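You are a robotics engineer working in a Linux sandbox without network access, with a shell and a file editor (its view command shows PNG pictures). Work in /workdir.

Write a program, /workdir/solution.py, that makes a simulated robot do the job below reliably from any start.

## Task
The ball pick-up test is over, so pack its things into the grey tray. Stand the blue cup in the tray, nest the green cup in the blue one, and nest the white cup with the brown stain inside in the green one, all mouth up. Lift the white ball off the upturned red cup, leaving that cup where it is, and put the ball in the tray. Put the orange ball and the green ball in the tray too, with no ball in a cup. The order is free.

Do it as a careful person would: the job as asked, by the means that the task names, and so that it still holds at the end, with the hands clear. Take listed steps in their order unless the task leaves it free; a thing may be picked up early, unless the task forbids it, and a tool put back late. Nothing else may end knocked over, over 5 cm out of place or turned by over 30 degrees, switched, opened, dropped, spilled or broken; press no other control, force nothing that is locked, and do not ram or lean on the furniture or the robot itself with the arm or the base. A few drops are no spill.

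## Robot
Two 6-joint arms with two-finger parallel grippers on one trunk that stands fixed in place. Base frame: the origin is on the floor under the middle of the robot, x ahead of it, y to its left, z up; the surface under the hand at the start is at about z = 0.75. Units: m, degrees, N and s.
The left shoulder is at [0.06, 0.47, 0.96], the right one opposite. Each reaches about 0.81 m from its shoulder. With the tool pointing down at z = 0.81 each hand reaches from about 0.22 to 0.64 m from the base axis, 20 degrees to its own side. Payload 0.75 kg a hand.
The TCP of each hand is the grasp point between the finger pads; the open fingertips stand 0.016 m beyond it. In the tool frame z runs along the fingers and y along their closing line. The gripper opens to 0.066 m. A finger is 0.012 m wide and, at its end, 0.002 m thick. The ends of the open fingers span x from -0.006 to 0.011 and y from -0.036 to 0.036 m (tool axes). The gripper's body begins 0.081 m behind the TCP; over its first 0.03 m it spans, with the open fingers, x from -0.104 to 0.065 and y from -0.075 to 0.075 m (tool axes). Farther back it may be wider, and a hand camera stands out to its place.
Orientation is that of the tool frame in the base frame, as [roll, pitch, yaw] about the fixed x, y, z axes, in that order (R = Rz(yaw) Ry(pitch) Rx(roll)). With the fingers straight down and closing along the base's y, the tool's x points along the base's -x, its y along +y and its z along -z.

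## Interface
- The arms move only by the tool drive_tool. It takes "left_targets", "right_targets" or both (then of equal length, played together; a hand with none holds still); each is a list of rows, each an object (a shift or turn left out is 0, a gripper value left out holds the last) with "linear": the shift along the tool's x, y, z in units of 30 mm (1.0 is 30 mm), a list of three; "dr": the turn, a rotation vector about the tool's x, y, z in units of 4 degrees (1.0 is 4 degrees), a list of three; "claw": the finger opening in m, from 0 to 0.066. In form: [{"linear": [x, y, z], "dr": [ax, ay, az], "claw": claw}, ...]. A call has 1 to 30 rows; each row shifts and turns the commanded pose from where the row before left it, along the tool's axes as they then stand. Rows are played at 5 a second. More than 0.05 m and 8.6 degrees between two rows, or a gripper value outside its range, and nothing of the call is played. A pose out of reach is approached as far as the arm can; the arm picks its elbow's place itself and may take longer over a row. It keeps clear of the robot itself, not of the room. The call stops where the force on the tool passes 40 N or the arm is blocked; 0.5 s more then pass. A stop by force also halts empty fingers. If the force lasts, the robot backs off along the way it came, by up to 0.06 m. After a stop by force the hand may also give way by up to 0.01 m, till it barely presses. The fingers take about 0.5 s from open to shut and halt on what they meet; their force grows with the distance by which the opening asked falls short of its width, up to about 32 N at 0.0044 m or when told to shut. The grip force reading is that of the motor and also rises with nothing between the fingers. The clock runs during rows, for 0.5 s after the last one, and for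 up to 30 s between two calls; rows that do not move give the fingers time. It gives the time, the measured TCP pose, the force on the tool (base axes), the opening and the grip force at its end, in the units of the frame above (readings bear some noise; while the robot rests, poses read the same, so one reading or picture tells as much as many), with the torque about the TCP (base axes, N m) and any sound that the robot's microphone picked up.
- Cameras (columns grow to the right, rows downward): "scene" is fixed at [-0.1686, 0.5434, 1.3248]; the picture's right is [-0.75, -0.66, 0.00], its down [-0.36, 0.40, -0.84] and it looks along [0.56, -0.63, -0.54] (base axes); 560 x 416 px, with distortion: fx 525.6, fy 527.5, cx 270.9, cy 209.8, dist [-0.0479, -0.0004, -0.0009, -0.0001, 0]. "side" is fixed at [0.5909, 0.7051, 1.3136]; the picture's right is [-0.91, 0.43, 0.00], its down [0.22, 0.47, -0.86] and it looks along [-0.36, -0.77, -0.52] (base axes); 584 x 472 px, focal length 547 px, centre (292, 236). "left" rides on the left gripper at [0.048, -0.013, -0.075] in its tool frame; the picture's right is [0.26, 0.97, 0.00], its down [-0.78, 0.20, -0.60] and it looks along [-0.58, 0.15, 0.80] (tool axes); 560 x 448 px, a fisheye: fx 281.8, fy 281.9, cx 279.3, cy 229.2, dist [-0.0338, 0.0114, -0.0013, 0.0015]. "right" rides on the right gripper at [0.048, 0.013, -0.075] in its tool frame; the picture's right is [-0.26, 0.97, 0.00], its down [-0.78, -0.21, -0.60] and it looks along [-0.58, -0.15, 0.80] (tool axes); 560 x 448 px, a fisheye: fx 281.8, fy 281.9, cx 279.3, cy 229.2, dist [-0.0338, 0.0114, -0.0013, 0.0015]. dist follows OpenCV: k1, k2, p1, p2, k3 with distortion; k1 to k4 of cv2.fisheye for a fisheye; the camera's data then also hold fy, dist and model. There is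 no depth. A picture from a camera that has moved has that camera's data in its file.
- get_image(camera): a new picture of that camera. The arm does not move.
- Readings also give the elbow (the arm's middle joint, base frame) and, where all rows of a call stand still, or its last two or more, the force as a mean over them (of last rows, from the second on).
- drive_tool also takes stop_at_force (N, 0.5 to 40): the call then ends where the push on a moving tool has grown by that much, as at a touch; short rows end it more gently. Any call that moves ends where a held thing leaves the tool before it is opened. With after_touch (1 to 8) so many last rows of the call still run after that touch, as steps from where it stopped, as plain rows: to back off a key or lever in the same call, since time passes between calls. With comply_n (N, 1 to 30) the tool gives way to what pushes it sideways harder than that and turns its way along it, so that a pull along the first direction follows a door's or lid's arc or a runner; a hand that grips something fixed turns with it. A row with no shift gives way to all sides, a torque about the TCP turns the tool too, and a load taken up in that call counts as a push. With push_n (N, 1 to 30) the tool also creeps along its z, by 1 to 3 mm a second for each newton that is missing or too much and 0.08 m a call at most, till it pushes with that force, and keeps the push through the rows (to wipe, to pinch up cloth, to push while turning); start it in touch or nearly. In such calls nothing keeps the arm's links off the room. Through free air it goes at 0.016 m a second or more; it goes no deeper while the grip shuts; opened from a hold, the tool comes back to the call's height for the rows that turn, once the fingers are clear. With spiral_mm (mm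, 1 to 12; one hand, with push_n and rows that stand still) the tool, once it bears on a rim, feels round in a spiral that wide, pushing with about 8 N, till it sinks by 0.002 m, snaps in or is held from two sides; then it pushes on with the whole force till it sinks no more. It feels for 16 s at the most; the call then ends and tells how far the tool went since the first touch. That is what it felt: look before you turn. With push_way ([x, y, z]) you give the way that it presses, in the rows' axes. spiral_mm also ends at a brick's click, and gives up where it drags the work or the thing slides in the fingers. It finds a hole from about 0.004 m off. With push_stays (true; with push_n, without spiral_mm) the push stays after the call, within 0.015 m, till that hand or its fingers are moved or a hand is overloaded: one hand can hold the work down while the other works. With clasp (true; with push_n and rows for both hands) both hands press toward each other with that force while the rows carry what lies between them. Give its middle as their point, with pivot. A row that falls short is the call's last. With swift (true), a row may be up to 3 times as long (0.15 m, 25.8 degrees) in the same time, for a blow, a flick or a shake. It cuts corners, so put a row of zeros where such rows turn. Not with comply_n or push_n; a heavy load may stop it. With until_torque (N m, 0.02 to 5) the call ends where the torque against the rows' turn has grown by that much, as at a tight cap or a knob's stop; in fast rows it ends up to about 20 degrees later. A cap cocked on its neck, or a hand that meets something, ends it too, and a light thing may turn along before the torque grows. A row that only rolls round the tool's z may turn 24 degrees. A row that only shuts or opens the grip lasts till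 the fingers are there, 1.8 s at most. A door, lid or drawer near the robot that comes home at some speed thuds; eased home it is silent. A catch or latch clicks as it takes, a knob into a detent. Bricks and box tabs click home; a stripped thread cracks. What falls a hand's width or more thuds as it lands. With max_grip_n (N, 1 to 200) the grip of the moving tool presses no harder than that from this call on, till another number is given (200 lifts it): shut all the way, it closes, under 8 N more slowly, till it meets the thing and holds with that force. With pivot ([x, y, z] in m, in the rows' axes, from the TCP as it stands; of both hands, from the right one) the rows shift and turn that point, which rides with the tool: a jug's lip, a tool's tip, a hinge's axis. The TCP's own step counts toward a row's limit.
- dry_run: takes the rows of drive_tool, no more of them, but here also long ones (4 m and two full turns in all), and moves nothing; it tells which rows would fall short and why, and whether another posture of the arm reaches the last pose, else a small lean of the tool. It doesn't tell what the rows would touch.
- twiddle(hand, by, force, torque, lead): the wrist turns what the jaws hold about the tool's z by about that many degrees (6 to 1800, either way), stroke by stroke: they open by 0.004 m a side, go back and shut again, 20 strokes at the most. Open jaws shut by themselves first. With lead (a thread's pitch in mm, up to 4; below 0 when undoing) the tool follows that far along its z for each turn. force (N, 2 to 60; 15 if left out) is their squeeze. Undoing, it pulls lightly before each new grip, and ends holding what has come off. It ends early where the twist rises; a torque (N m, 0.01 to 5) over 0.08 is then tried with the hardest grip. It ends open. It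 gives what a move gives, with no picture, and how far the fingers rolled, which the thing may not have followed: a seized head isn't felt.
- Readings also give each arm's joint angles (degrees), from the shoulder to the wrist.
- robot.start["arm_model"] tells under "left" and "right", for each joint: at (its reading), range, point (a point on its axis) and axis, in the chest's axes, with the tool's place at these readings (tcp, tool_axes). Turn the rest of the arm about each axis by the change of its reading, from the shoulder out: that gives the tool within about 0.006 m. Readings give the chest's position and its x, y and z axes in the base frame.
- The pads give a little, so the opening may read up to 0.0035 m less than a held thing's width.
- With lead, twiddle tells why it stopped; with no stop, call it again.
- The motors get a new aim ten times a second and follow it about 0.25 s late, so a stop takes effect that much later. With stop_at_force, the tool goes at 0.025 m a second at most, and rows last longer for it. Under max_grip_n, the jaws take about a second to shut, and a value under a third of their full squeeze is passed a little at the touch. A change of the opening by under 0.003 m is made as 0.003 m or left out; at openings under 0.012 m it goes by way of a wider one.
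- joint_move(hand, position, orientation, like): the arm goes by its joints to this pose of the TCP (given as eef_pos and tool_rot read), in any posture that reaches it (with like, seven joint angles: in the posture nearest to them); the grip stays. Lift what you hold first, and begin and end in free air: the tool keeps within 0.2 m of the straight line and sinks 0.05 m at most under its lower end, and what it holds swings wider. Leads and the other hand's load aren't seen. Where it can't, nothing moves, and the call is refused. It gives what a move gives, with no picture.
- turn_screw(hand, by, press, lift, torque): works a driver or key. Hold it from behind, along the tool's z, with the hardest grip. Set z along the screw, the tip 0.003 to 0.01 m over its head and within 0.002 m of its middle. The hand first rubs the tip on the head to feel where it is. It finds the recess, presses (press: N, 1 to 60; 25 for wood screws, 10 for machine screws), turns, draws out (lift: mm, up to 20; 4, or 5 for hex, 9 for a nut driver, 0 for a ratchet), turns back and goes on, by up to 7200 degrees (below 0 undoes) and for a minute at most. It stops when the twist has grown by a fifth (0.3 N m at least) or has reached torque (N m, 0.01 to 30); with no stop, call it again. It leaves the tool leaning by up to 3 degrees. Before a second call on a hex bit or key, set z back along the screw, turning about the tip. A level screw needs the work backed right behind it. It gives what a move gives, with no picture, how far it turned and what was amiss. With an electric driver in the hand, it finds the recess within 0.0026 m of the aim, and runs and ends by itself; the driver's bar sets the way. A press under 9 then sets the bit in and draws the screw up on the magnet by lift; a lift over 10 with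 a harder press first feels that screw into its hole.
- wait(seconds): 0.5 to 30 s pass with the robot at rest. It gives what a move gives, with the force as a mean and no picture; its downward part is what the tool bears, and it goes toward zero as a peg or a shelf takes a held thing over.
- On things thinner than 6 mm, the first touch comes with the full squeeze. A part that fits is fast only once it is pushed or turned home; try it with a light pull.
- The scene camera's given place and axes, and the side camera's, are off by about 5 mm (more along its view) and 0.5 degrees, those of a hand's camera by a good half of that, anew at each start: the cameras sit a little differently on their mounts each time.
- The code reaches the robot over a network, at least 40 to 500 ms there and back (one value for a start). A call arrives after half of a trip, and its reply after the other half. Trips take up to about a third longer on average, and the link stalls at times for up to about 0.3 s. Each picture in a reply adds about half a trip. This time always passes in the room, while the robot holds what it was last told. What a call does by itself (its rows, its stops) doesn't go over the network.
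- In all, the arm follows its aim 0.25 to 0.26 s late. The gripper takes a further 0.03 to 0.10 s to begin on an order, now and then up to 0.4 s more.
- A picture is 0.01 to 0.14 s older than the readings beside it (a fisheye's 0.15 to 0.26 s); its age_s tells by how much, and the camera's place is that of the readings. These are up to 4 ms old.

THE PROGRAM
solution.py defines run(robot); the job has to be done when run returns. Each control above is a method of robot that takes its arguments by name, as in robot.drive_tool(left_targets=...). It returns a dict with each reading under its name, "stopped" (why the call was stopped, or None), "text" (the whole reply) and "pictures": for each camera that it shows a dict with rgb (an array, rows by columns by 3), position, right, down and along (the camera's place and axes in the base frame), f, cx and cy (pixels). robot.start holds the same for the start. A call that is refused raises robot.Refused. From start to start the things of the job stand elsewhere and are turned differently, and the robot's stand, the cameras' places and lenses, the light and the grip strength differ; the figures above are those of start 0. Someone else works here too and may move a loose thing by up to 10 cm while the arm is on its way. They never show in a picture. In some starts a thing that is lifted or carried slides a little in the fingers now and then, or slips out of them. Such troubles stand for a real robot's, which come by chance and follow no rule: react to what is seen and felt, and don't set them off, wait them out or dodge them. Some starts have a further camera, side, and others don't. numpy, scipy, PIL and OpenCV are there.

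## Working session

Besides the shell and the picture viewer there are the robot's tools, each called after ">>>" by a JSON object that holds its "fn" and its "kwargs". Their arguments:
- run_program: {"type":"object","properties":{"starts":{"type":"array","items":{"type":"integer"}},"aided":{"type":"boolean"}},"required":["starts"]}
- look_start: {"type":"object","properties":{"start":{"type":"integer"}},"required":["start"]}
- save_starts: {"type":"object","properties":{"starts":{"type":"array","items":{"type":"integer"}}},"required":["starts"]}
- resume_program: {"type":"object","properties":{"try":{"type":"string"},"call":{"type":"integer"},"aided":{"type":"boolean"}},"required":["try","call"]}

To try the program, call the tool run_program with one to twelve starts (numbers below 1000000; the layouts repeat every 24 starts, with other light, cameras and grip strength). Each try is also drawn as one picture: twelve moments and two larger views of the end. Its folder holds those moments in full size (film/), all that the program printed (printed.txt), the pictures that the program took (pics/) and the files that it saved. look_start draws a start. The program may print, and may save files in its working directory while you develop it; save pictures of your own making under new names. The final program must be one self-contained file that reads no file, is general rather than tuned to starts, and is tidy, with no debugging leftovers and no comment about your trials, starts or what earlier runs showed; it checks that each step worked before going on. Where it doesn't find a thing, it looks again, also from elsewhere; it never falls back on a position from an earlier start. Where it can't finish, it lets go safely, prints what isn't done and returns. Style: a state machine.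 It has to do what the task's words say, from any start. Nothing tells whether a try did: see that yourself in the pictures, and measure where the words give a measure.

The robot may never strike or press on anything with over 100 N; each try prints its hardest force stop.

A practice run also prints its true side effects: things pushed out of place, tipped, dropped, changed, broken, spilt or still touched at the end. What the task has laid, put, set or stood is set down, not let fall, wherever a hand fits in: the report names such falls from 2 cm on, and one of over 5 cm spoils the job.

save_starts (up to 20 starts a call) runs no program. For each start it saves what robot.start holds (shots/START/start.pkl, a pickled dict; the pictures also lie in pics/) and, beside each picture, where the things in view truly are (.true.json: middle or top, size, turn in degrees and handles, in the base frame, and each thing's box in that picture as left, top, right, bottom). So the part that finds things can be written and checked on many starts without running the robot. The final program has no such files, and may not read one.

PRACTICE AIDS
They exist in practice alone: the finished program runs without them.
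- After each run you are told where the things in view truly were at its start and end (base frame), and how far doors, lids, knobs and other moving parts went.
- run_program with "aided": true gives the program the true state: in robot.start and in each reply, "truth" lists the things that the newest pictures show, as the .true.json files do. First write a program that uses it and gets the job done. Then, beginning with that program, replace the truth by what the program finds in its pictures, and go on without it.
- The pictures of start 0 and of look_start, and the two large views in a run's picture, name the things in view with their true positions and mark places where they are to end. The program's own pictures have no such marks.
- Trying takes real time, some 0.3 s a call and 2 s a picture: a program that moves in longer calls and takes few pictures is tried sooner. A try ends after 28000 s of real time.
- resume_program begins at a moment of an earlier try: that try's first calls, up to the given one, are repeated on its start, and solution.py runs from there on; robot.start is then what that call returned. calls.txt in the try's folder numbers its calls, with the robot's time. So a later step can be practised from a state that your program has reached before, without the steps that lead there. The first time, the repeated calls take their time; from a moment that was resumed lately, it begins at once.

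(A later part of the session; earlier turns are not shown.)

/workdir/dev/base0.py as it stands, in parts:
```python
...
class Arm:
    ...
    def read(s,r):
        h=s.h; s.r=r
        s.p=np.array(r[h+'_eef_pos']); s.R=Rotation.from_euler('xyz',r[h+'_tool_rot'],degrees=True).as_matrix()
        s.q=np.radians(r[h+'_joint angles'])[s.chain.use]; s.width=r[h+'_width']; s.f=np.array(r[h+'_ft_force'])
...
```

```bash
cd /workdir; cat > dev/lagplot.py <<'E'
import re,glob,numpy as np,cv2
rows=[]
for f in glob.glob('runs/005*/printed.txt')+glob.glob('runs/004*/printed.txt'):
    for l in open(f):
        m=re.search(r'(left|right) t (\S+) p \[(.*?)\] err \[(.*?)\] dq \[(.*?)\] lag \[(.*?)\]',l)
        if m:
            g=lambda i:np.array(m.group(i).split(),float)
            p=g(3); sh=np.array([.06,.47 if m.group(1)=='left' else -.47])
            rows.append((np.linalg.norm(p[:2]-sh),g(5),g(6)))
im=np.full((700,1500,3),255,np.uint8)
for j in range(6):
    ox,oy=(j%3)*500,(j//3)*350
    cv2.putText(im,f'j{j+1} lag vs reach',(ox+5,oy+15),0,.5,(0,0,0))
    for v in (-3,-2,-1,0,1): cv2.line(im,(ox,int(oy+110-v*65)),(ox+490,int(oy+110-v*65)),(200,200,200) if v else (0,0,0))
    for r,dq,lag in rows:
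        if abs(dq[j])<0.25: continue
        c=(0,0,255) if dq[j]>0 else (255,0,0)
        cv2.circle(im,(int(ox+(r-0.2)*900+np.random.randn()*4),int(oy+110-lag[j]*65)),4 if abs(dq[j])>2.5 else 2,c,-1 if abs(dq[j])>2.5 else 1)
cv2.imwrite('view/g2.png',im)
E
python3 dev/lagplot.py; python3 - <<'E'
import pickle,cv2,numpy as np
ims=[]
for s in (5,21,15):
    D=pickle.load(open(f'/workdir/runs/005_start{s}/data.pkl','rb'))
    if s==5: print([(i,d['tag']) for i,d in enumerate(D)])
    ims.append(np.hstack([cv2.resize(D[i]['pic']['rgb'],(420,336),interpolation=cv2.INTER_AREA) for i in (9,12,16,19)]))
cv2.imwrite('/workdir/view/g.png',np.vstack(ims)[:,:,::-1])
E
```

```text
[(0, 'scene'), (1, 'side'), (2, 'cup0.12'), (3, 'cup0.04'), (4, 'cup0.004'), (5, 'cup0.12'), (6, 'cup0.04'), (7, 'cup0.004'), (8, 'tray0.14'), (9, 'tray0.06'), (10, 'ball0.12'), (11, 'ball0.04'), (12, 'ball0.004'), (13, 'ball0.12'), (14, 'ball0.04'), (15, 'ball0.004'), (16, 'tray0.14'), (17, 'tray0.06'), (18, 'white0.12'), (19, 'white0.04'), (20, 'white0.004')]
```

View /workdir/view/g2.png

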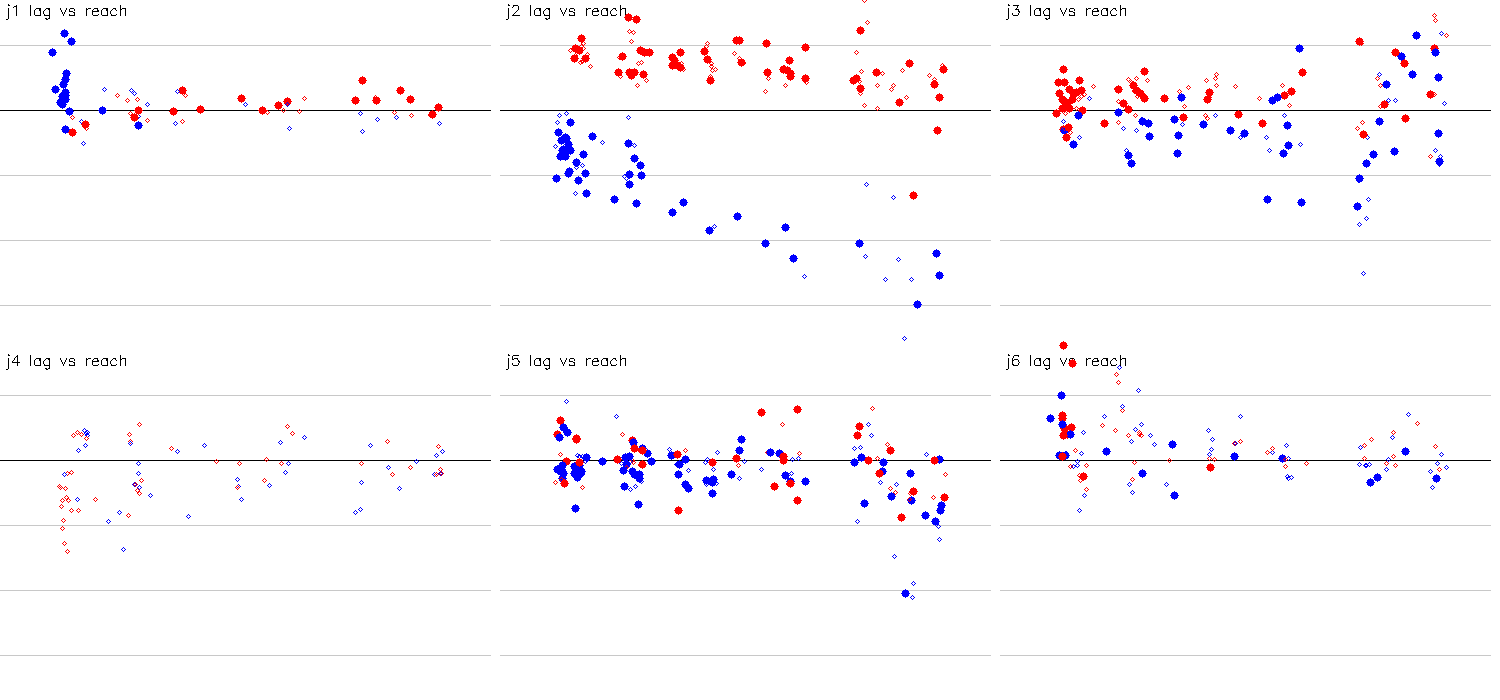

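View /workdir/view/g.png

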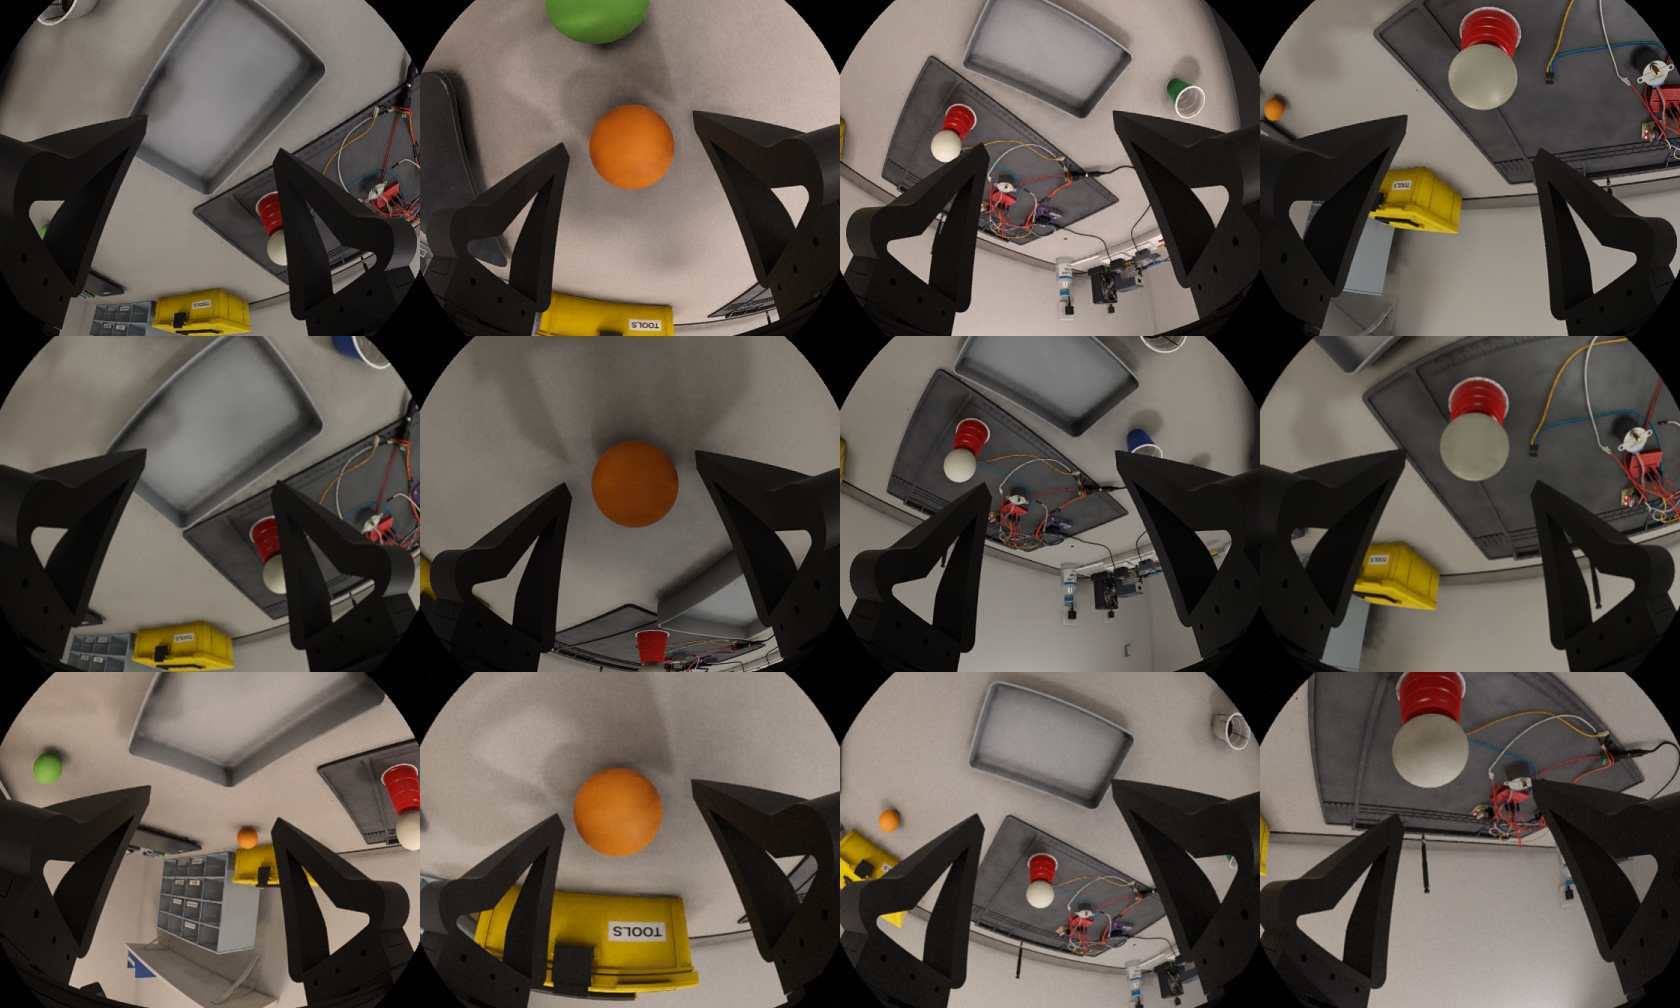

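```bash
cd /workdir; cat > dev/p0_head.py <<'E'
import cv2
import numpy as np
from scipy.spatial.transform import Rotation

UP = np.array([0.0, 0.0, 1.0])


def rot(v):
    return Rotation.from_rotvec(np.array(v, float)).as_matrix()


def rotvec(R):
    return Rotation.from_matrix(R).as_rotvec()


def unit(v):
    return v / np.maximum(np.linalg.norm(v, axis=-1, keepdims=True), 1e-12)


def circle(n):
    a = np.arange(n) * 2 * np.pi / n
    return np.c_[np.cos(a), np.sin(a)]


class View:
    def __init__(self, pic):
        self.pic = pic
        self.rgb = np.asarray(pic["rgb"], np.float32)
        self.origin = np.array(pic["position"], float)
        axes = np.array([pic["right"], pic["down"], pic["along"]], float).T
        self.axes = Rotation.from_matrix(axes).as_matrix()
        self.focal = np.array([pic["f"], pic.get("fy", pic["f"])])
        self.centre = np.array([pic["cx"], pic["cy"]])
        self.fisheye = pic.get("model") == "fisheye"
        self.dist = np.zeros(5)
        dist = pic.get("dist", ())
        self.dist[:len(dist)] = dist

    def project(self, points):
        c = (np.asarray(points) - self.origin) @ self.axes
        k = self.dist
        if self.fisheye:
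            r = np.maximum(np.hypot(c[..., 0], c[..., 1]), 1e-9)
            t = np.minimum(np.arctan2(r, c[..., 2]), 1.6)
            t2 = t * t
            t = t * (1 + t2 * (k[0] + t2 * (k[1] + t2 * (k[2] + t2 * k[3]))))
            xy = c[..., :2] * (t / r)[..., None]
        else:
            z = np.maximum(c[..., 2], 1e-3)
            x, y = c[..., 0] / z, c[..., 1] / z
            r2 = np.minimum(x * x + y * y, 1.0)
            g = 1 + r2 * (k[0] + r2 * (k[1] + r2 * k[4]))
            xy = np.stack([x * g + 2 * k[2] * x * y + k[3] * (r2 + 2 * x * x),
                           y * g + 2 * k[3] * x * y + k[2] * (r2 + 2 * y * y)], -1)
        return xy * self.focal + self.centre
E
cat > dev/grip_overlay.py <<'E'
exec(open('dev/p0_head.py').read())
import pickle,itertools
def box(x0,x1,y0,y1,z0,z1):
    c=np.array(list(itertools.product((x0,x1),(y0,y1),(z0,z1))))
    return [(c[i],c[j]) for i in range(8) for j in range(i) if bin(i^j).count('1')==1]
out=[]
for s,c,h in [(0,'side','left'),(16,'scene','left'),(13,'scene','right'),(21,'scene','left'),(18,'scene','left'),(20,'scene','right')]:
    d=pickle.load(open(f'shots/{s}/start.pkl','rb')); v=View(d['pictures'][c])
    p=np.array(d[h+'_eef_pos']); R=Rotation.from_euler('xyz',d[h+'_tool_rot'],degrees=True).as_matrix()
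    cen=v.project(p+R@[0,0,-0.06]); S=3
    im=cv2.resize(cv2.getRectSubPix(((v.rgb/255)**0.55*255).astype(np.uint8),(180,180),tuple(cen)),None,fx=S,fy=S,interpolation=cv2.INTER_CUBIC)
    def line(a,b,col):
        u=((v.project(np.array([p+R@a,p+R@b]))-cen+90)*S).astype(int); cv2.line(im,tuple(u[0]),tuple(u[1]),col,1,cv2.LINE_AA)
    for a,b in box(-.104,.065,-.075,.075,-.111,-.081): line(a,b,(255,255,0))
    for sg in (1,-1):
        for x0,x1 in ((-.006,-.015),(.011,.02)):
            line([x0,sg*.036,.016],[x1,sg*.075,-.081],(255,0,0)); line([x0,sg*.033,.016],[x1,sg*.033,-.081],(0,255,0))
    line([.048,.013,-.075],[.048,-.013,-.075],(0,255,255))
    out.append(im)
cv2.imwrite('view/g.png',np.vstack([np.hstack(out[:3]),np.hstack(out[3:])])[:,:,::-1])
out=[]
for s in (15,18,16):
    d=pickle.load(open(f'shots/{s}/start.pkl','rb')); v=View(d['pictures']['scene'])
    im=((v.rgb/255)**0.55*255).astype(np.uint8)
    for z,col in ((0.75,(255,0,0)),(0.79,(0,255,0))):
        u=v.project(np.array([[0.16,y,z] for y in np.linspace(-.62,.62,60)])).astype(np.int32)
        for q in u: cv2.circle(im,tuple(q),1,col,-1)
    out.append(im)
cv2.imwrite('view/g2.png',np.hstack(out)[:,:,::-1])
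E
python3 dev/grip_overlay.py
```

```text
(no output)
```

View /workdir/view/g.png

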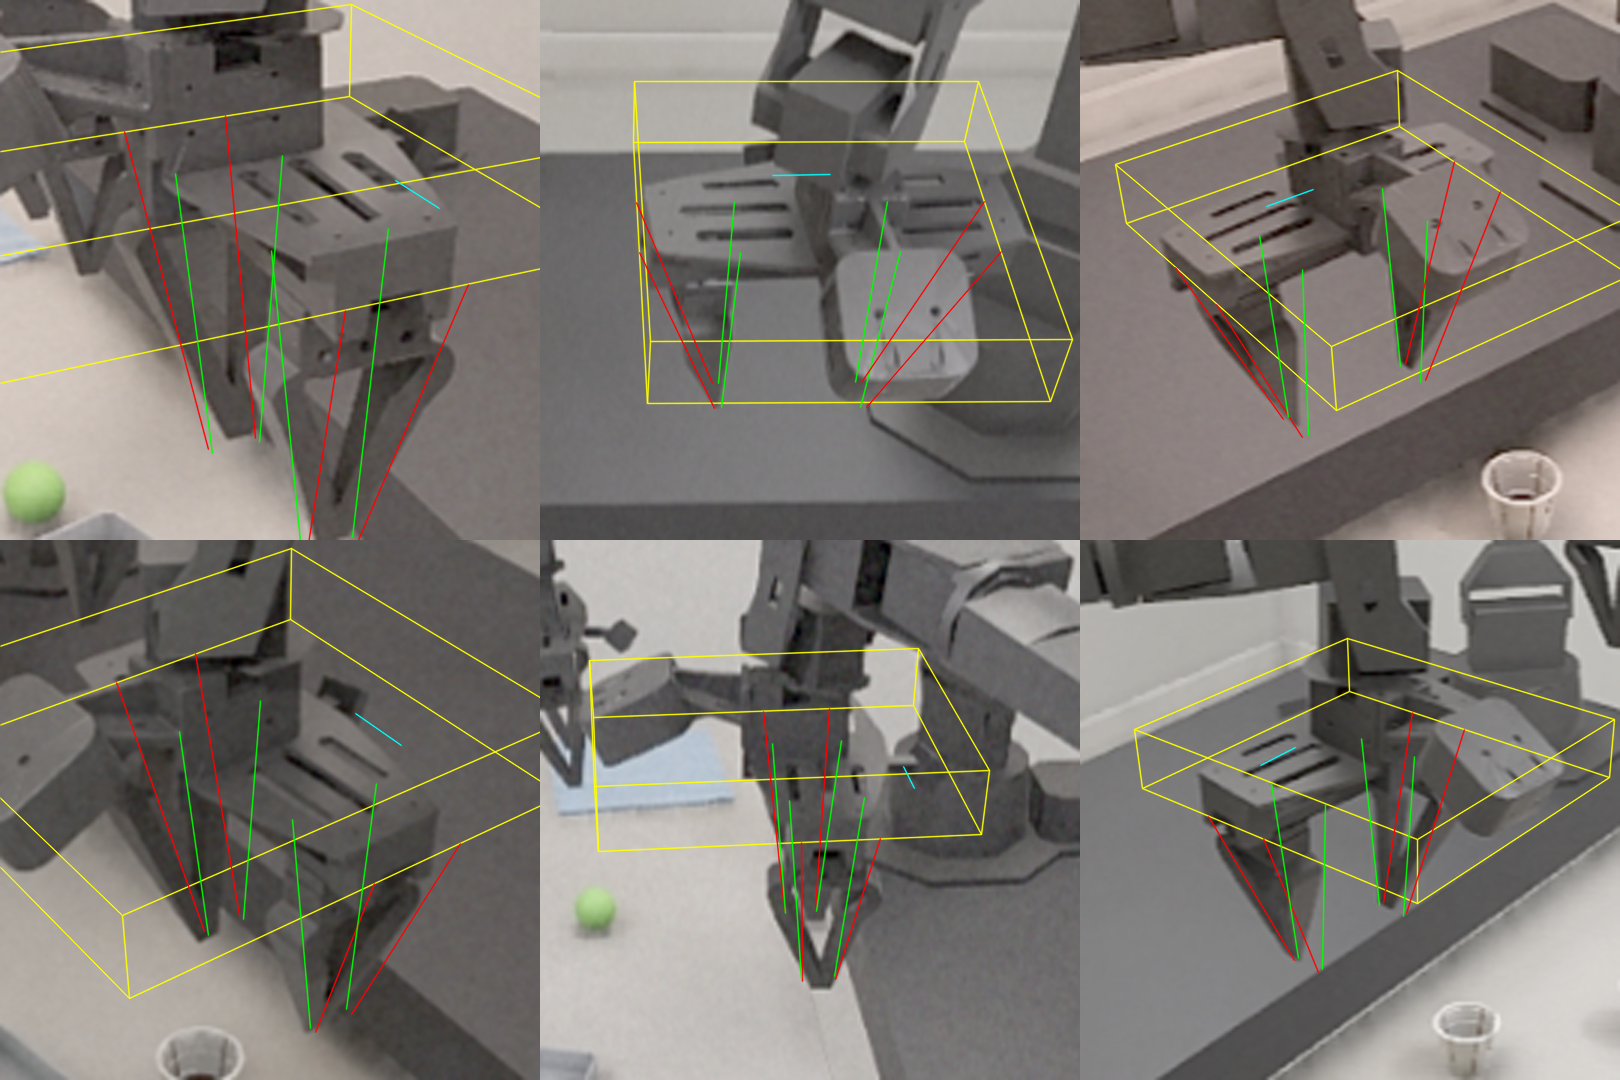

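View /workdir/view/g2.png

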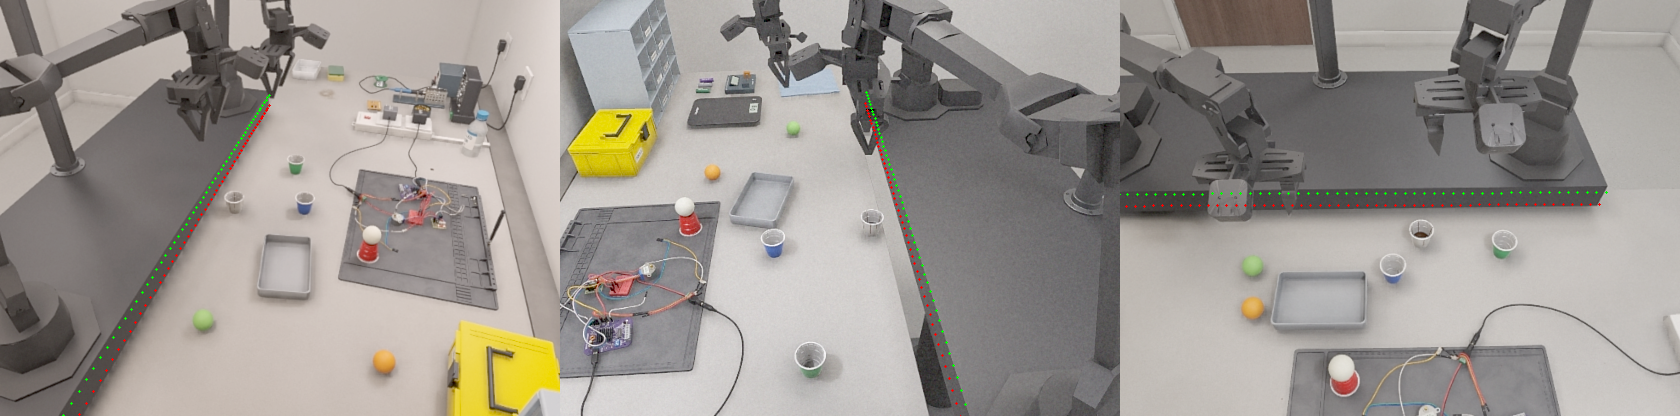

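```bash
cd /workdir; cat > dev/colstat.py <<'E'
exec(open('dev/p0_head.py').read())
import pickle,json
np.set_printoptions(precision=2,suppress=True,linewidth=200)
S={}
tiles=[]
for s in range(40):
    d=pickle.load(open(f'shots/{s}/start.pkl','rb'))
    for c in ('scene','side'):
        v=View(d['pictures'][c]); T=json.load(open(f'shots/{s}/pics/000_{c}.true.json'))['things']
        l=np.log(cv2.GaussianBlur(v.rgb,(0,0),0.8)+8)
        F=np.dstack([l.mean(2),l[...,0]-l[...,1],l[...,2]-l[...,1]])
        X,Y=np.meshgrid(np.arange(.12,.75,.002),np.arange(-.5,.5,.002),indexing='ij')
        uv=v.project(np.dstack([X,Y,X*0+.77])).astype(np.float32)
        O=cv2.remap(F,uv[...,0],uv[...,1],cv2.INTER_LINEAR,borderValue=(0,0,0))
        P=O[50:170].reshape(-1,3); P=P[P[:,0]>np.percentile(P[:,0],50)]
        ref=np.median(P,0); F-=ref; O-=ref
        S.setdefault('ref',[]).append(ref)
        for t in T:
            if 'box' in t and 'centre' in t and ('ball' in t['name'] or 'cup' in t['name']):
                b=t['box']; x=(b[0]+b[2])//2;y=(b[1]+b[3])//2
                if 'cup' in t['name'] and t['tilt']<90: y=int(b[1]*.2+b[3]*.8)
                if not(3<x<F.shape[1]-3 and 3<y<F.shape[0]-3): continue
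                f=np.median(F[y-2:y+3,x-2:x+3].reshape(-1,3),0)
                n=t['name']
                if n=='table tennis ball': n='white' if t['centre'][2]>.8 else 'orange' if f[1]>0 else 'green'
                if n=='small plastic cup': n='red' if t['tilt']>90 else 'bluecup' if f[2]>0 else 'greencup'
                S.setdefault(n,[]).append(f)
        if c=='scene' and s in (0,7,10,13,15,19):
            tiles.append(np.vstack([np.clip(128+O[...,0]*250,0,255),np.clip(128+(O[...,2]-O[...,1])*700,0,255)]))
for k,v in S.items():
    print(k,len(v)); print(np.percentile(v,[2,10,50,90,98],axis=0).T)
cv2.imwrite('view/g.png',np.vstack([np.hstack(tiles[:3]),np.hstack(tiles[3:])]).astype(np.uint8))
E
python3 dev/colstat.py
```

```text
ref 80
[[ 4.94  5.07  5.16  5.25  5.28]
 [-0.02  0.    0.03  0.08  0.1 ]
 [-0.07 -0.06 -0.03 -0.01  0.02]]
bluecup 85
[[-1.17 -1.09 -0.85 -0.1  -0.07]
 [-0.51 -0.45 -0.33 -0.04 -0.01]
 [ 0.01  0.08  0.64  0.72  0.74]]
greencup 75
[[-1.2  -1.17 -0.97 -0.26 -0.08]
 [-0.94 -0.84 -0.71 -0.1   0.  ]
 [-0.57 -0.55 -0.47 -0.03 -0.01]]
stained plastic cup 80
[[-0.7  -0.6  -0.34 -0.16 -0.08]
 [-0.01 -0.    0.01  0.03  0.04]
 [-0.08 -0.07 -0.02 -0.    0.  ]]
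white 80
[[ 0.12  0.17  0.24  0.3   0.34]
 [-0.03 -0.02 -0.02 -0.    0.  ]
 [-0.07 -0.06 -0.03 -0.01 -0.01]]
orange 80
[[-0.48 -0.4  -0.31 -0.22 -0.14]
 [ 0.28  0.32  0.36  0.41  0.44]
 [-1.13 -1.07 -0.96 -0.78 -0.63]]
green 80
[[-0.39 -0.33 -0.23 -0.16 -0.13]
 [-0.39 -0.36 -0.33 -0.31 -0.29]
 [-0.71 -0.67 -0.61 -0.57 -0.54]]
ball tray 80
[[-0.12 -0.09 -0.05 -0.01  0.02]
 [-0.04 -0.04 -0.03 -0.03 -0.03]
 [ 0.04  0.04  0.04  0.05  0.06]]
red 48
[[-1.46 -1.4  -1.18 -0.8  -0.5 ]
 [ 0.51  1.12  1.53  1.66  1.72]
 [-0.14 -0.12 -0.07 -0.02  0.02]]
```

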